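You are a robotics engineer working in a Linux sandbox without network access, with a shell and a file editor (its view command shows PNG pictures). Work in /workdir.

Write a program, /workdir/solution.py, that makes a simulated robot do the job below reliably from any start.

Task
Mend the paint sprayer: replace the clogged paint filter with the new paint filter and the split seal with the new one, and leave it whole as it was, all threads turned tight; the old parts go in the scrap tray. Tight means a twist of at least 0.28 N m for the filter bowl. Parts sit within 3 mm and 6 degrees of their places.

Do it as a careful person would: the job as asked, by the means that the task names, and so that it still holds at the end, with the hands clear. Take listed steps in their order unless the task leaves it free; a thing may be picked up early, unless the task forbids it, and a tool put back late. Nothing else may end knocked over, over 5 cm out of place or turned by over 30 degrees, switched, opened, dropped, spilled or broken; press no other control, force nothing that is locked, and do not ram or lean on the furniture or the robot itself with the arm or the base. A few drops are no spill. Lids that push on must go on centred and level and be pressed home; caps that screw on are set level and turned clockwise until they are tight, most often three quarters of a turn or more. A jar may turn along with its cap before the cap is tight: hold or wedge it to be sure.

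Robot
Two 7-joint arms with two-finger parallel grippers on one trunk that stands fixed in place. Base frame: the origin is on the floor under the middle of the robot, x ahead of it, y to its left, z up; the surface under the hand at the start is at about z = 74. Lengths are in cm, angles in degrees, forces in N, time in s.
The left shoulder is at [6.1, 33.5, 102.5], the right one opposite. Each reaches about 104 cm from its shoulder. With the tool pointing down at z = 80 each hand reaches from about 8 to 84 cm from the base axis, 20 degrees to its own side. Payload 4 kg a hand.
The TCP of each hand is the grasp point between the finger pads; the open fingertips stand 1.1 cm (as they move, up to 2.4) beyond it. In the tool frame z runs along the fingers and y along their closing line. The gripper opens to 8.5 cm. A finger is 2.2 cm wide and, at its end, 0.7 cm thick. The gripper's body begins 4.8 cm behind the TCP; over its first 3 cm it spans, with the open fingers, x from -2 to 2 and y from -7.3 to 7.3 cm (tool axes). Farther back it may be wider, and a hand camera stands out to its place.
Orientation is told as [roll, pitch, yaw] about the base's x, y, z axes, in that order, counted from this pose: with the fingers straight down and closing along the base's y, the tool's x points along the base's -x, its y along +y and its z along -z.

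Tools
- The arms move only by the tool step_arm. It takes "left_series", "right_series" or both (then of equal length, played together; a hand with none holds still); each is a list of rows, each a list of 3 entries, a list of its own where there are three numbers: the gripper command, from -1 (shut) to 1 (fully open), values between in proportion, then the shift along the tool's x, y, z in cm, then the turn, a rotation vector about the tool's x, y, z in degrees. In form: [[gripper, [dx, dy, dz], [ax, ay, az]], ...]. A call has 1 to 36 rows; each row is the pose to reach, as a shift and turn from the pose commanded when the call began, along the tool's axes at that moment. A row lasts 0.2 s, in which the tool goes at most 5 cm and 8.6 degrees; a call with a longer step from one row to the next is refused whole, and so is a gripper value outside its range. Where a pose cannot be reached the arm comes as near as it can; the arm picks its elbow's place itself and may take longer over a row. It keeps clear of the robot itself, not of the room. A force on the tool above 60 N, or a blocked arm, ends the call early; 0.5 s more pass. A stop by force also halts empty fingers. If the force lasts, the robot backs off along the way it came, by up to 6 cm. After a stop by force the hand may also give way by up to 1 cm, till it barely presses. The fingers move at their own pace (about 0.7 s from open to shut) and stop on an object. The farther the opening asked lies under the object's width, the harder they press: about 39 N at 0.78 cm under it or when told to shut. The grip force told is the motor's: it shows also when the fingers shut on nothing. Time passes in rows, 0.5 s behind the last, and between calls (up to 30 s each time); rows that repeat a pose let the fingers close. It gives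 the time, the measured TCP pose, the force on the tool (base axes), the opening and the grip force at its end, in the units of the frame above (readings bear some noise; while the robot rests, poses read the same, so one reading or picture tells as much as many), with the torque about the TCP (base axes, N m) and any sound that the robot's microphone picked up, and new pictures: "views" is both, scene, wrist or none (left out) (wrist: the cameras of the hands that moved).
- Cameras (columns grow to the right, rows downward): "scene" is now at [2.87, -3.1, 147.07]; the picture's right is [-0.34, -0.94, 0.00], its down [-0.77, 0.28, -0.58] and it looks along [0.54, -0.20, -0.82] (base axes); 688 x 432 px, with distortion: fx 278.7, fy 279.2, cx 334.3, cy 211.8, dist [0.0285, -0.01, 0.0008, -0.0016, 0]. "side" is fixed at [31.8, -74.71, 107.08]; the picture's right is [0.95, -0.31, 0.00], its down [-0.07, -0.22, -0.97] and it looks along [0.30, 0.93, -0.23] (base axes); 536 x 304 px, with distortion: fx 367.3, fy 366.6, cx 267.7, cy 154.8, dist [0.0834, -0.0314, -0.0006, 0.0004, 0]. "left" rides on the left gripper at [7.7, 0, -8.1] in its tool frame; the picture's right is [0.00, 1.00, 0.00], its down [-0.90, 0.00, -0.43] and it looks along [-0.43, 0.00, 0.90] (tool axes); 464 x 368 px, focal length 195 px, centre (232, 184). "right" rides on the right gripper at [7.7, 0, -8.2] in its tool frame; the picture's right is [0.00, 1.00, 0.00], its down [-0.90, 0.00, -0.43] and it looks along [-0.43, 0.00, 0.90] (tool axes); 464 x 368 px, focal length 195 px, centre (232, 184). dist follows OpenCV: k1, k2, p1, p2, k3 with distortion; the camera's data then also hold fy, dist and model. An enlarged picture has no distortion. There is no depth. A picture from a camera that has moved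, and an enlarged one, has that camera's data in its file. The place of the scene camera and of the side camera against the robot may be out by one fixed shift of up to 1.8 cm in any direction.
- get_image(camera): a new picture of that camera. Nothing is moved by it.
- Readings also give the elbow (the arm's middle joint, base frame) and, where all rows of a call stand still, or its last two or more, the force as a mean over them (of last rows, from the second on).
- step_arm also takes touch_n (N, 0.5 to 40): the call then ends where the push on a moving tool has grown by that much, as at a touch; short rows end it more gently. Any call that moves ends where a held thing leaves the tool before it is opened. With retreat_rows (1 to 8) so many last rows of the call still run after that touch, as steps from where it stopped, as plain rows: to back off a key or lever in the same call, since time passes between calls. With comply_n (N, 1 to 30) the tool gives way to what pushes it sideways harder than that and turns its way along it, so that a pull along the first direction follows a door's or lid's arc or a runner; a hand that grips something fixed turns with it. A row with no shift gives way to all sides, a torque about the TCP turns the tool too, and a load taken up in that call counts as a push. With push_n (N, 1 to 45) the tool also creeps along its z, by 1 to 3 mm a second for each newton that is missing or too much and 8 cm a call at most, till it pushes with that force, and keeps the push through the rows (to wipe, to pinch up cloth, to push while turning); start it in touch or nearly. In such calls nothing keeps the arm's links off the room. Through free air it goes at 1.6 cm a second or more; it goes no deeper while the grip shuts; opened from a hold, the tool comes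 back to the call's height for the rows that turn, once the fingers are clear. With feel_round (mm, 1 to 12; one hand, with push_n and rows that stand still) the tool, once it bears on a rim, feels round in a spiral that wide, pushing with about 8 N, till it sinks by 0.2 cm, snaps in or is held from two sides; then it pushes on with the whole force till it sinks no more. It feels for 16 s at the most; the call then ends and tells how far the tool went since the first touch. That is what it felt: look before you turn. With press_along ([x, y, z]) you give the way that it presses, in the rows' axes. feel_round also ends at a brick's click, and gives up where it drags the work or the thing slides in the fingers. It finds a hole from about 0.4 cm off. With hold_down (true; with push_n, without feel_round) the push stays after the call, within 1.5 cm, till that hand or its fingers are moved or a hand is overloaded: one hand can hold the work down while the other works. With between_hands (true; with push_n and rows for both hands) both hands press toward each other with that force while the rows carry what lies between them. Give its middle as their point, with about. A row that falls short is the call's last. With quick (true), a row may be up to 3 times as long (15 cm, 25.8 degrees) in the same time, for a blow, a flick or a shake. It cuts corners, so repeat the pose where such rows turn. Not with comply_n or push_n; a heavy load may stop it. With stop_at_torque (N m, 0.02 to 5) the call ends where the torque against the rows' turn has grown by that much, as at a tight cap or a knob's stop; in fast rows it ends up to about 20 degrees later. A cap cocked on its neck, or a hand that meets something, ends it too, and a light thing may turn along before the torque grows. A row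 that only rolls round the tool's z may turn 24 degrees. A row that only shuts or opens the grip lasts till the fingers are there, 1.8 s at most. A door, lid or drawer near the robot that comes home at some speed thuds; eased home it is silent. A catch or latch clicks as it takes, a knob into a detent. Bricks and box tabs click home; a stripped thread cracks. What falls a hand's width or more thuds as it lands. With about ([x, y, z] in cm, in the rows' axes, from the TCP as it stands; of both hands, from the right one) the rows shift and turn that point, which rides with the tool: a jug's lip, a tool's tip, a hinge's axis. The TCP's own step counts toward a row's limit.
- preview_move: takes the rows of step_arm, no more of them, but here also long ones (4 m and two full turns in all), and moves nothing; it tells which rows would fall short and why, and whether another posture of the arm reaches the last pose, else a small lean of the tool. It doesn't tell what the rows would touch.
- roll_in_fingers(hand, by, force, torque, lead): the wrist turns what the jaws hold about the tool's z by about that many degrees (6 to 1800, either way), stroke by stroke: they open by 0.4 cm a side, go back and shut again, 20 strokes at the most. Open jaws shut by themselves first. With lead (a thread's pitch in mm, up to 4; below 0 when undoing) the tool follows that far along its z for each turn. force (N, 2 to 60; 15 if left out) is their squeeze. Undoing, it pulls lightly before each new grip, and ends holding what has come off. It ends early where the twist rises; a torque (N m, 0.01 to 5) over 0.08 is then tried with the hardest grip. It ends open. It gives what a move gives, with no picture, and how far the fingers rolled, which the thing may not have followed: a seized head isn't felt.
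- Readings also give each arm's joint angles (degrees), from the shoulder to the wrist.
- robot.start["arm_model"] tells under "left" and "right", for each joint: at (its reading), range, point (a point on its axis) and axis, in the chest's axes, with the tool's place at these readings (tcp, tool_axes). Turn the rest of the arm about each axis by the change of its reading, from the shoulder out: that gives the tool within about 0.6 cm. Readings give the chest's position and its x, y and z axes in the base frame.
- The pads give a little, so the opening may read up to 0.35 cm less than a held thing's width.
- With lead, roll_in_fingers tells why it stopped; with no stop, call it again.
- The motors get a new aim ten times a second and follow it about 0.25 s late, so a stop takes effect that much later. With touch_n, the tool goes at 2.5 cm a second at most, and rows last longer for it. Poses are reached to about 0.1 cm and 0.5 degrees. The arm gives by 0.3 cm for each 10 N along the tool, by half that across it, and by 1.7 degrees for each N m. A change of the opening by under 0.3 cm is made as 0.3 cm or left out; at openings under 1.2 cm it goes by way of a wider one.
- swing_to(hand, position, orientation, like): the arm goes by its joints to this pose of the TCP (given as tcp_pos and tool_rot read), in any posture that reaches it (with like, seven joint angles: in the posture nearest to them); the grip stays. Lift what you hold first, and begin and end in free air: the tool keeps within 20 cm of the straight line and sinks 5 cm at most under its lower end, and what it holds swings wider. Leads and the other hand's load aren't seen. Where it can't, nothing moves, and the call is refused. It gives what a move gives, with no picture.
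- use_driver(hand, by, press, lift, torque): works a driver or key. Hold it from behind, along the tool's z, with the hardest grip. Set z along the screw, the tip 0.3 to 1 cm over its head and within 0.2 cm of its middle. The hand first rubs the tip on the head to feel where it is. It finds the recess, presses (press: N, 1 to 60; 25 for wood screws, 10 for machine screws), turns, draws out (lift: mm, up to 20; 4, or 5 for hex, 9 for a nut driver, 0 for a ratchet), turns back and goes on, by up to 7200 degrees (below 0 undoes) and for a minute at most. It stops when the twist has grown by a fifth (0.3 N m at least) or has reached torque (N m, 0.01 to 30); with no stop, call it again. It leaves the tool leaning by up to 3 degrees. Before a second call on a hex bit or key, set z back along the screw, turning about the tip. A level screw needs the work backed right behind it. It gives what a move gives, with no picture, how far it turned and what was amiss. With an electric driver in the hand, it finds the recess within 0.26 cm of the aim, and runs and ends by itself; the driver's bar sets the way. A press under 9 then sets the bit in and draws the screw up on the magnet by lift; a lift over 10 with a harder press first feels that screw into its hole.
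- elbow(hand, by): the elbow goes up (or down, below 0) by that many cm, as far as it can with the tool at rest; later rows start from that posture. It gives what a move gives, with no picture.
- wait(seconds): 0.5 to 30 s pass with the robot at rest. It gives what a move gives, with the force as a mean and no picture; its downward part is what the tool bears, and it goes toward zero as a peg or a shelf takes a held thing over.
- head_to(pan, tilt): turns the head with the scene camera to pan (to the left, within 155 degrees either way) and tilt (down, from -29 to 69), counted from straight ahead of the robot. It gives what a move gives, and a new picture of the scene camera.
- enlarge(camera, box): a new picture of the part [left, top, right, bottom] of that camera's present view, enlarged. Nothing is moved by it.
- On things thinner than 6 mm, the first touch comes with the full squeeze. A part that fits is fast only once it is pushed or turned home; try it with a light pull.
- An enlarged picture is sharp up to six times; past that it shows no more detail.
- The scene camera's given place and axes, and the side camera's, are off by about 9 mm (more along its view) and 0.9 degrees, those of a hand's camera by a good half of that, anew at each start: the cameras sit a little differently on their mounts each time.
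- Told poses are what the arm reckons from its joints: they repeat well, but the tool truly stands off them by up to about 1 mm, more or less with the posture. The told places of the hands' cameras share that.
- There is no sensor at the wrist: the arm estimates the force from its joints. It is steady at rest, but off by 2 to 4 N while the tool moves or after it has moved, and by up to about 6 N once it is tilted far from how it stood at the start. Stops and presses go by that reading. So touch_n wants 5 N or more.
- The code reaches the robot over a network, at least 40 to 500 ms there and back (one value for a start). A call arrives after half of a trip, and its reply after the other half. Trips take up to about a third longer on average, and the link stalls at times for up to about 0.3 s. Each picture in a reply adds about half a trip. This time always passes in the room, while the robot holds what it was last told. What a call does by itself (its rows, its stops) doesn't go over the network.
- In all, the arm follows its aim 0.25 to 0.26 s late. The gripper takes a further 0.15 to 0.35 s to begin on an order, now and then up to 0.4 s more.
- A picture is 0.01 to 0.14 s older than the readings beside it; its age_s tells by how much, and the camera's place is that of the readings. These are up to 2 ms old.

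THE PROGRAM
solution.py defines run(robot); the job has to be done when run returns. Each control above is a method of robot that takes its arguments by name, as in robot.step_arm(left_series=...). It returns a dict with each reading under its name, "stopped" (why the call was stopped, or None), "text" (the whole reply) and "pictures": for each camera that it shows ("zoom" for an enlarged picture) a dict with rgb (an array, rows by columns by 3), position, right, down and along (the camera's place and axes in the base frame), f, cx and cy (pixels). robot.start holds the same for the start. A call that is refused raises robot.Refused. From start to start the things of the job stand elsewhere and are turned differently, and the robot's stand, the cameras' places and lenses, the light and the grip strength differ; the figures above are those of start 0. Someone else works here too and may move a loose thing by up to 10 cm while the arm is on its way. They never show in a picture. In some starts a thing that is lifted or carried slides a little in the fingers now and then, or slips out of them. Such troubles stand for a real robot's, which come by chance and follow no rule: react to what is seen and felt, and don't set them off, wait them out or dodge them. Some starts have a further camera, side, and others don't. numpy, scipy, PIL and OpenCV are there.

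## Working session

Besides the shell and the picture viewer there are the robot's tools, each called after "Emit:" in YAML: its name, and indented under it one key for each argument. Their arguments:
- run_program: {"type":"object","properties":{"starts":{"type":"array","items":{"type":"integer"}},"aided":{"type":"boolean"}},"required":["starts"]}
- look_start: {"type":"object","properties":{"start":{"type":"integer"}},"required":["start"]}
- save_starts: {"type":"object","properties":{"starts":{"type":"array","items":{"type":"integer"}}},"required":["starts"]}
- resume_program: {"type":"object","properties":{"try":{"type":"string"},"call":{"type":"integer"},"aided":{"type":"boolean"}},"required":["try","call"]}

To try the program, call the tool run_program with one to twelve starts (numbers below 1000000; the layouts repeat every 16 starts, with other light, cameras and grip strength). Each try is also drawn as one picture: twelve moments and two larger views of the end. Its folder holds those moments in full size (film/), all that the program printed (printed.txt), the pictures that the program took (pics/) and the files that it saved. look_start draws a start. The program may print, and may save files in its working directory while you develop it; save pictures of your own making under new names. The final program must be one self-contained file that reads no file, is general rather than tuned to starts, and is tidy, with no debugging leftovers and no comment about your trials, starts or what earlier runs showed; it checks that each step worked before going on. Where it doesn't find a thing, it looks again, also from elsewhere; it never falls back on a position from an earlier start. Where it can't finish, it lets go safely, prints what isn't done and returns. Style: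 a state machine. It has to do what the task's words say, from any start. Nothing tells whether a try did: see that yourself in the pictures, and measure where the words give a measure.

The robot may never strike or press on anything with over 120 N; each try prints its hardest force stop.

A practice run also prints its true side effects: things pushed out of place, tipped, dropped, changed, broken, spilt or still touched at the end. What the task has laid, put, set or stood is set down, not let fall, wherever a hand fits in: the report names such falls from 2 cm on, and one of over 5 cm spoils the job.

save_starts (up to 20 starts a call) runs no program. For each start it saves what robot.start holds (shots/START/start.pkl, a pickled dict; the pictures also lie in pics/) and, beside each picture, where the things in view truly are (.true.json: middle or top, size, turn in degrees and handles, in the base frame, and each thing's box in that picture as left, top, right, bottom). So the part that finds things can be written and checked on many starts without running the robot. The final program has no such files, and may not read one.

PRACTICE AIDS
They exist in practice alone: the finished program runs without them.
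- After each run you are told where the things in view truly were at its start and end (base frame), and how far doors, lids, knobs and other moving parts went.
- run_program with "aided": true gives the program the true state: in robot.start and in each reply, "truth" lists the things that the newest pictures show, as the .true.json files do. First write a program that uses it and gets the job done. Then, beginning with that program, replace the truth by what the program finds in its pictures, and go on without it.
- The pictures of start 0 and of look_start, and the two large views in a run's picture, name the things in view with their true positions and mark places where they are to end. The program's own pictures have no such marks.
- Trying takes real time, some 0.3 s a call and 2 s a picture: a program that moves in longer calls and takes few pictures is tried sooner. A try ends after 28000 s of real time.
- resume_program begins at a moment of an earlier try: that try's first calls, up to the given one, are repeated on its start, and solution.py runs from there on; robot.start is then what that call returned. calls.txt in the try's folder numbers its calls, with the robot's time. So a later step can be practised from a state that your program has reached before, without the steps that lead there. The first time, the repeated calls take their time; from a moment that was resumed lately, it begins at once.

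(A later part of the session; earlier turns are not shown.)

Emit:
resume_program:
  try: "081_start1104"
  call: 221

```text
start 1104: the program ran to its end; ended at 696 s after 1 calls; force stops 0; side effects: none; picture: runs/083_start1104/film.png
truly, at the start (base frame, cm): new seal middle [66.5, -7.5, 76.6], turned 180.0 degrees; new paint filter middle [60.7, -2.3, 77.6], turned 95.0 degrees; filter bowl middle [59.0, 5.0, 84.6], turned -90.0 degrees; scrap tray top [50.8, -17.5, 74.4], turned -93.0 degrees; scrap tray middle [50.8, -17.5, 75.5], turned -93.0 degrees; tub of joint compound middle [52.0, -57.0, 93.5], turned -76.0 degrees
truly, at the end (base frame, cm): new seal middle [59.1, 5.0, 81.0], turned -151.0 degrees; new paint filter middle [59.0, 5.0, 84.4], turned 110.0 degrees; filter bowl middle [59.0, 5.0, 84.6], turned 78.0 degrees; clogged paint filter middle [52.0, -19.3, 75.6], turned 177.0 degrees; split seal middle [47.6, -17.4, 74.6], turned -91.0 degrees; scrap tray top [50.8, -17.5, 74.4], turned -93.0 degrees; tub of joint compound middle [52.0, -57.0, 93.5], turned -76.0 degrees; scrap tray middle [50.8, -17.5, 75.5], turned -93.0 degrees; leaflet middle [95.4, 0.2, 87.3], turned -90.0 degrees; cup of water middle [51.0, -77.0, 93.5], turned -86.0 degrees; countertop sample middle [55.0, 39.5, 74.9], turned 3.0 degrees; door sample middle [70.0, 39.5, 74.9], turned -4.0 degrees; compound mixer paddle middle [75.7, -62.0, 126.9], turned to -0.0 degrees (shut 0.0, open 360.0)
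truly, parts that move: compound mixer paddle turns from 0 (shut) to 360 (open) degrees: -0 at the start, -0 to -0 on the way, -0 at the end; brown mailer right front ear turns from 90 (shut) to 0 (open) degrees: -0 at the start, -0 to -0 on the way, -0 at the end; brown mailer right inner wall turns from 90 (shut) to 0 (open) degrees: 0 at the start, 0 to 0 on the way, 0 at the end; brown mailer right wall top turns from 90 (shut) to 0 (open) degrees: 0 at the start, 0 to 0 on the way, 0 at the end; brown mailer right outer wall turns from 90 (shut) to 0 (open) degrees: 0 at the start, 0 to 0 on the way, 0 at the end; brown mailer front wall turns from 90 (shut) to 0 (open) degrees: 0 at the start, 0 to 0 on the way, 0 at the end
time: 695.8
left_tcp_pos: [59.03, 4.95, 89.88]
left_tool_rot: [0.2, 0.3, 113.1]
left_contact_force: [-0.1, 0.3, -0.5]
left_mean force: [0.04, -0.12, -0.22]
left_wrist_torque: [-0.03, -0.02, -0.18]
left_opening: 7.45
left_grasp_force: 0.1
left_joint angles: [22.3, 46.9, -11.3, 63.5, 8.3, 70.2, 34.0]
left_elbow: [34.6, 21.9, 131.3]
right_tcp_pos: [43.24, -45.96, 111.26]
right_tool_rot: [-0.2, 0.0, -84.8]
right_contact_force: [-1.0, 1.5, -0.9]
right_mean force: [-0.96, 1.44, -0.9]
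right_wrist_torque: [-0.17, -0.12, 0.1]
right_opening: 4.0
right_grasp_force: 0.0
right_joint angles: [-32.0, 12.0, -16.4, 81.3, 3.5, 87.4, 111.1]
right_elbow: [13.0, -37.99, 143.7]
chest position: [0.01, 0.01, 102.48]
chest axes: [[1.0, 0.0, 0.0], [0.0, 1.0, 0.0], [0.0, 0.0, 1.0]]
head pan, tilt: [-7.9, 52.1]
fingers rolled: 7.0
strokes: 2
stopped: the twist at the wrist rose to the torque asked for
```

Emit:
resume_program:
  try: "081_start1108"
  call: 208

```text
start 1108: the program ran to its end; ended at 634 s after 1 calls; force stops 0; side effects: none; picture: runs/084_start1108/film.png
truly, at the start (base frame, cm): new seal middle [66.5, -7.5, 76.6], turned 180.0 degrees; new paint filter middle [72.0, 1.2, 75.2], turned 1.0 degrees; filter bowl middle [59.0, 5.0, 84.6], turned -90.0 degrees; scrap tray top [52.1, -17.2, 74.4], turned -82.0 degrees; scrap tray middle [52.1, -17.2, 75.5], turned -82.0 degrees; tub of joint compound middle [52.0, -57.0, 93.5], turned -76.0 degrees
truly, at the end (base frame, cm): 
truly, parts that move: compound mixer paddle turns from 0 (shut) to 360 (open) degrees: -0 at the start, -0 to -0 on the way, -0 at the end; brown mailer right front ear turns from 90 (shut) to 0 (open) degrees: -0 at the start, -0 to -0 on the way, -0 at the end; brown mailer right inner wall turns from 90 (shut) to 0 (open) degrees: 0 at the start, 0 to 0 on the way, 0 at the end; brown mailer right wall top turns from 90 (shut) to 0 (open) degrees: 0 at the start, 0 to 0 on the way, 0 at the end; brown mailer right outer wall turns from 90 (shut) to 0 (open) degrees: 0 at the start, 0 to 0 on the way, 0 at the end; brown mailer front wall turns from 90 (shut) to 0 (open) degrees: 0 at the start, 0 to 0 on the way, 0 at the end
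time: 633.5
left_tcp_pos: [59.12, 5.0, 89.49]
left_tool_rot: [-0.1, -0.8, 121.9]
left_contact_force: [0.8, -0.8, 1.0]
left_mean force: [1.04, -0.76, 0.97]
left_wrist_torque: [0.1, 0.23, -0.02]
left_opening: 7.31
left_grasp_force: 0.0
left_joint angles: [23.7, 47.7, -9.2, 62.5, 7.6, 71.1, 25.5]
left_elbow: [34.6, 21.0, 130.9]
right_tcp_pos: [43.06, -46.06, 110.86]
right_tool_rot: [0.3, 0.0, -84.7]
right_contact_force: [0.5, -0.8, 0.5]
right_mean force: [0.42, -0.74, 0.44]
right_wrist_torque: [0.3, 0.06, -0.15]
right_opening: 4.0
right_grasp_force: 0.1
right_joint angles: [2.7, 10.9, 28.3, 83.8, -5.4, 86.3, 120.8]
right_elbow: [14.31, -33.21, 143.71]
chest position: [0.0, 0.01, 102.47]
chest axes: [[1.0, 0.0, 0.0], [0.0, 1.0, 0.0], [0.0, 0.0, 1.0]]
head pan, tilt: [-10.8, 52.5]
fingers rolled: 0.0
strokes: 2
stopped: the twist at the wrist rose to the torque asked for
```

```bash
cd /workdir && cp final_081.py solution.py && cmp solution.py runs/081_start1100/solution.py && echo restored
```

```text
restored
```

```bash
cd /workdir && cmp solution.py runs/081_start1111/solution.py && echo same; grep -n "print(" solution.py; for d in runs/031_* runs/044_* runs/055_* runs/074_*; do if ! tail -n 3 $d/printed.txt | grep -q "is mended"; then echo "== $d"; cut -c1-170 $d/printed.txt | sed -n '1,3p'; echo ...; tail -n 2 $d/printed.txt | cut -c1-200; fi; done
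```

```text
same
529:def footprint(view, pixels, z):
1502:        middle, long, short, heading = footprint(view, patch, BENCH_Z + 10.5)
1565:        middle, long, short, heading = footprint(view, patch, BENCH_Z + TRAY_HEIGHT - 0.7)
2065:                print(f"{state}: {setback}")
2069:                print(f"{state}: {setback}")
2072:        print("Not done: " + "; ".join(undone) + "." if undone else "The sprayer is mended.")
2152:            print(f"The {name} does not show anywhere.")
2333:            print("The bowl has not come down on its thread.")
== runs/031_start139
scrap_seal: the left hand was stopped: the way is out of reach
recover: the hand cannot bring the old seal to its place
recover: the hand cannot bring the old seal to its place
...
recover: the hand cannot bring the old seal to its place
Not done: the split seal is not in the tray; the new seal is not fitted; the new filter is not fitted; the bowl is not on; the bowl is not tight.
== runs/031_start141
take_off_bowl: the left hand was stopped: stopped in row 14 (left hand): the held thing left the tool; the commanded pose is now the measured one
The bowl does not show anywhere.
Not done: the clogged filter is not in the tray; the split seal is not in the tray; the new seal is not fitted; the new filter is not fitted; the bowl is not on; the bowl
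...
The bowl does not show anywhere.
Not done: the clogged filter is not in the tray; the split seal is not in the tray; the new seal is not fitted; the new filter is not fitted; the bowl is not on; the bowl is not tight.
== runs/031_start147
calibrate: the right hand was stopped: the way is out of reach
chart: the right hand was stopped: the way is out of reach
calibrate: the right hand was stopped: the way is out of reach
...
calibrate: the right hand was stopped: the way is out of reach
Not done: the sprayer and its parts were not found.
== runs/044_start209
put_on_bowl: the left hand was stopped: stopped in row 8 (left hand): the held thing left the tool; the commanded pose is now the measured one
put_on_bowl: no hand fits round the bowl
put_on_bowl: no hand fits round the bowl
...
put_on_bowl: no hand fits round the bowl
Not done: the bowl is not on; the bowl is not tight.
== runs/044_start215
take_off_bowl: the left hand was stopped: stopped in row 4 (left hand): the held thing left the tool; the commanded pose is now the measured one
take_off_bowl: the left hand was stopped: stopped in row 8 (left hand): the held thing left the tool; the commanded pose is now the measured one
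scrap_filter: the old filter is not where it was
...
The old filter does not show anywhere.
Not done: the clogged filter is not in the tray.
== runs/044_start217
fit_filter: the right hand was stopped: stopped in row 11 (right hand): the held thing left the tool; the commanded pose is now the measured one
fit_filter: no hand fits round the new filter
fit_filter: no hand fits round the new filter
...
fit_filter: no hand fits round the new filter
Not done: the new filter is not fitted; the bowl is not on; the bowl is not tight.
== runs/055_start404
put_on_bowl: the left hand was stopped: stopped in row 3 (left hand): the held thing left the tool; the commanded pose is now the measured one
bring_out: the bowl met something before it was down
recover: the left hand was stopped: the way is out of reach
...
The new filter does not show anywhere.
Not done: the new filter is not fitted; the bowl is not on; the bowl is not tight.
== runs/074_start807
find_part: the right hand was stopped: the way is out of reach
find_part: the right hand was stopped: the way is out of reach
find_part: the right hand was stopped: the way is out of reach
...
find_part: the right hand was stopped: the way is out of reach
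Not done: the clogged filter is not in the tray; the split seal is not in the tray; the new seal is not fitted; the new filter is not fitted.
```

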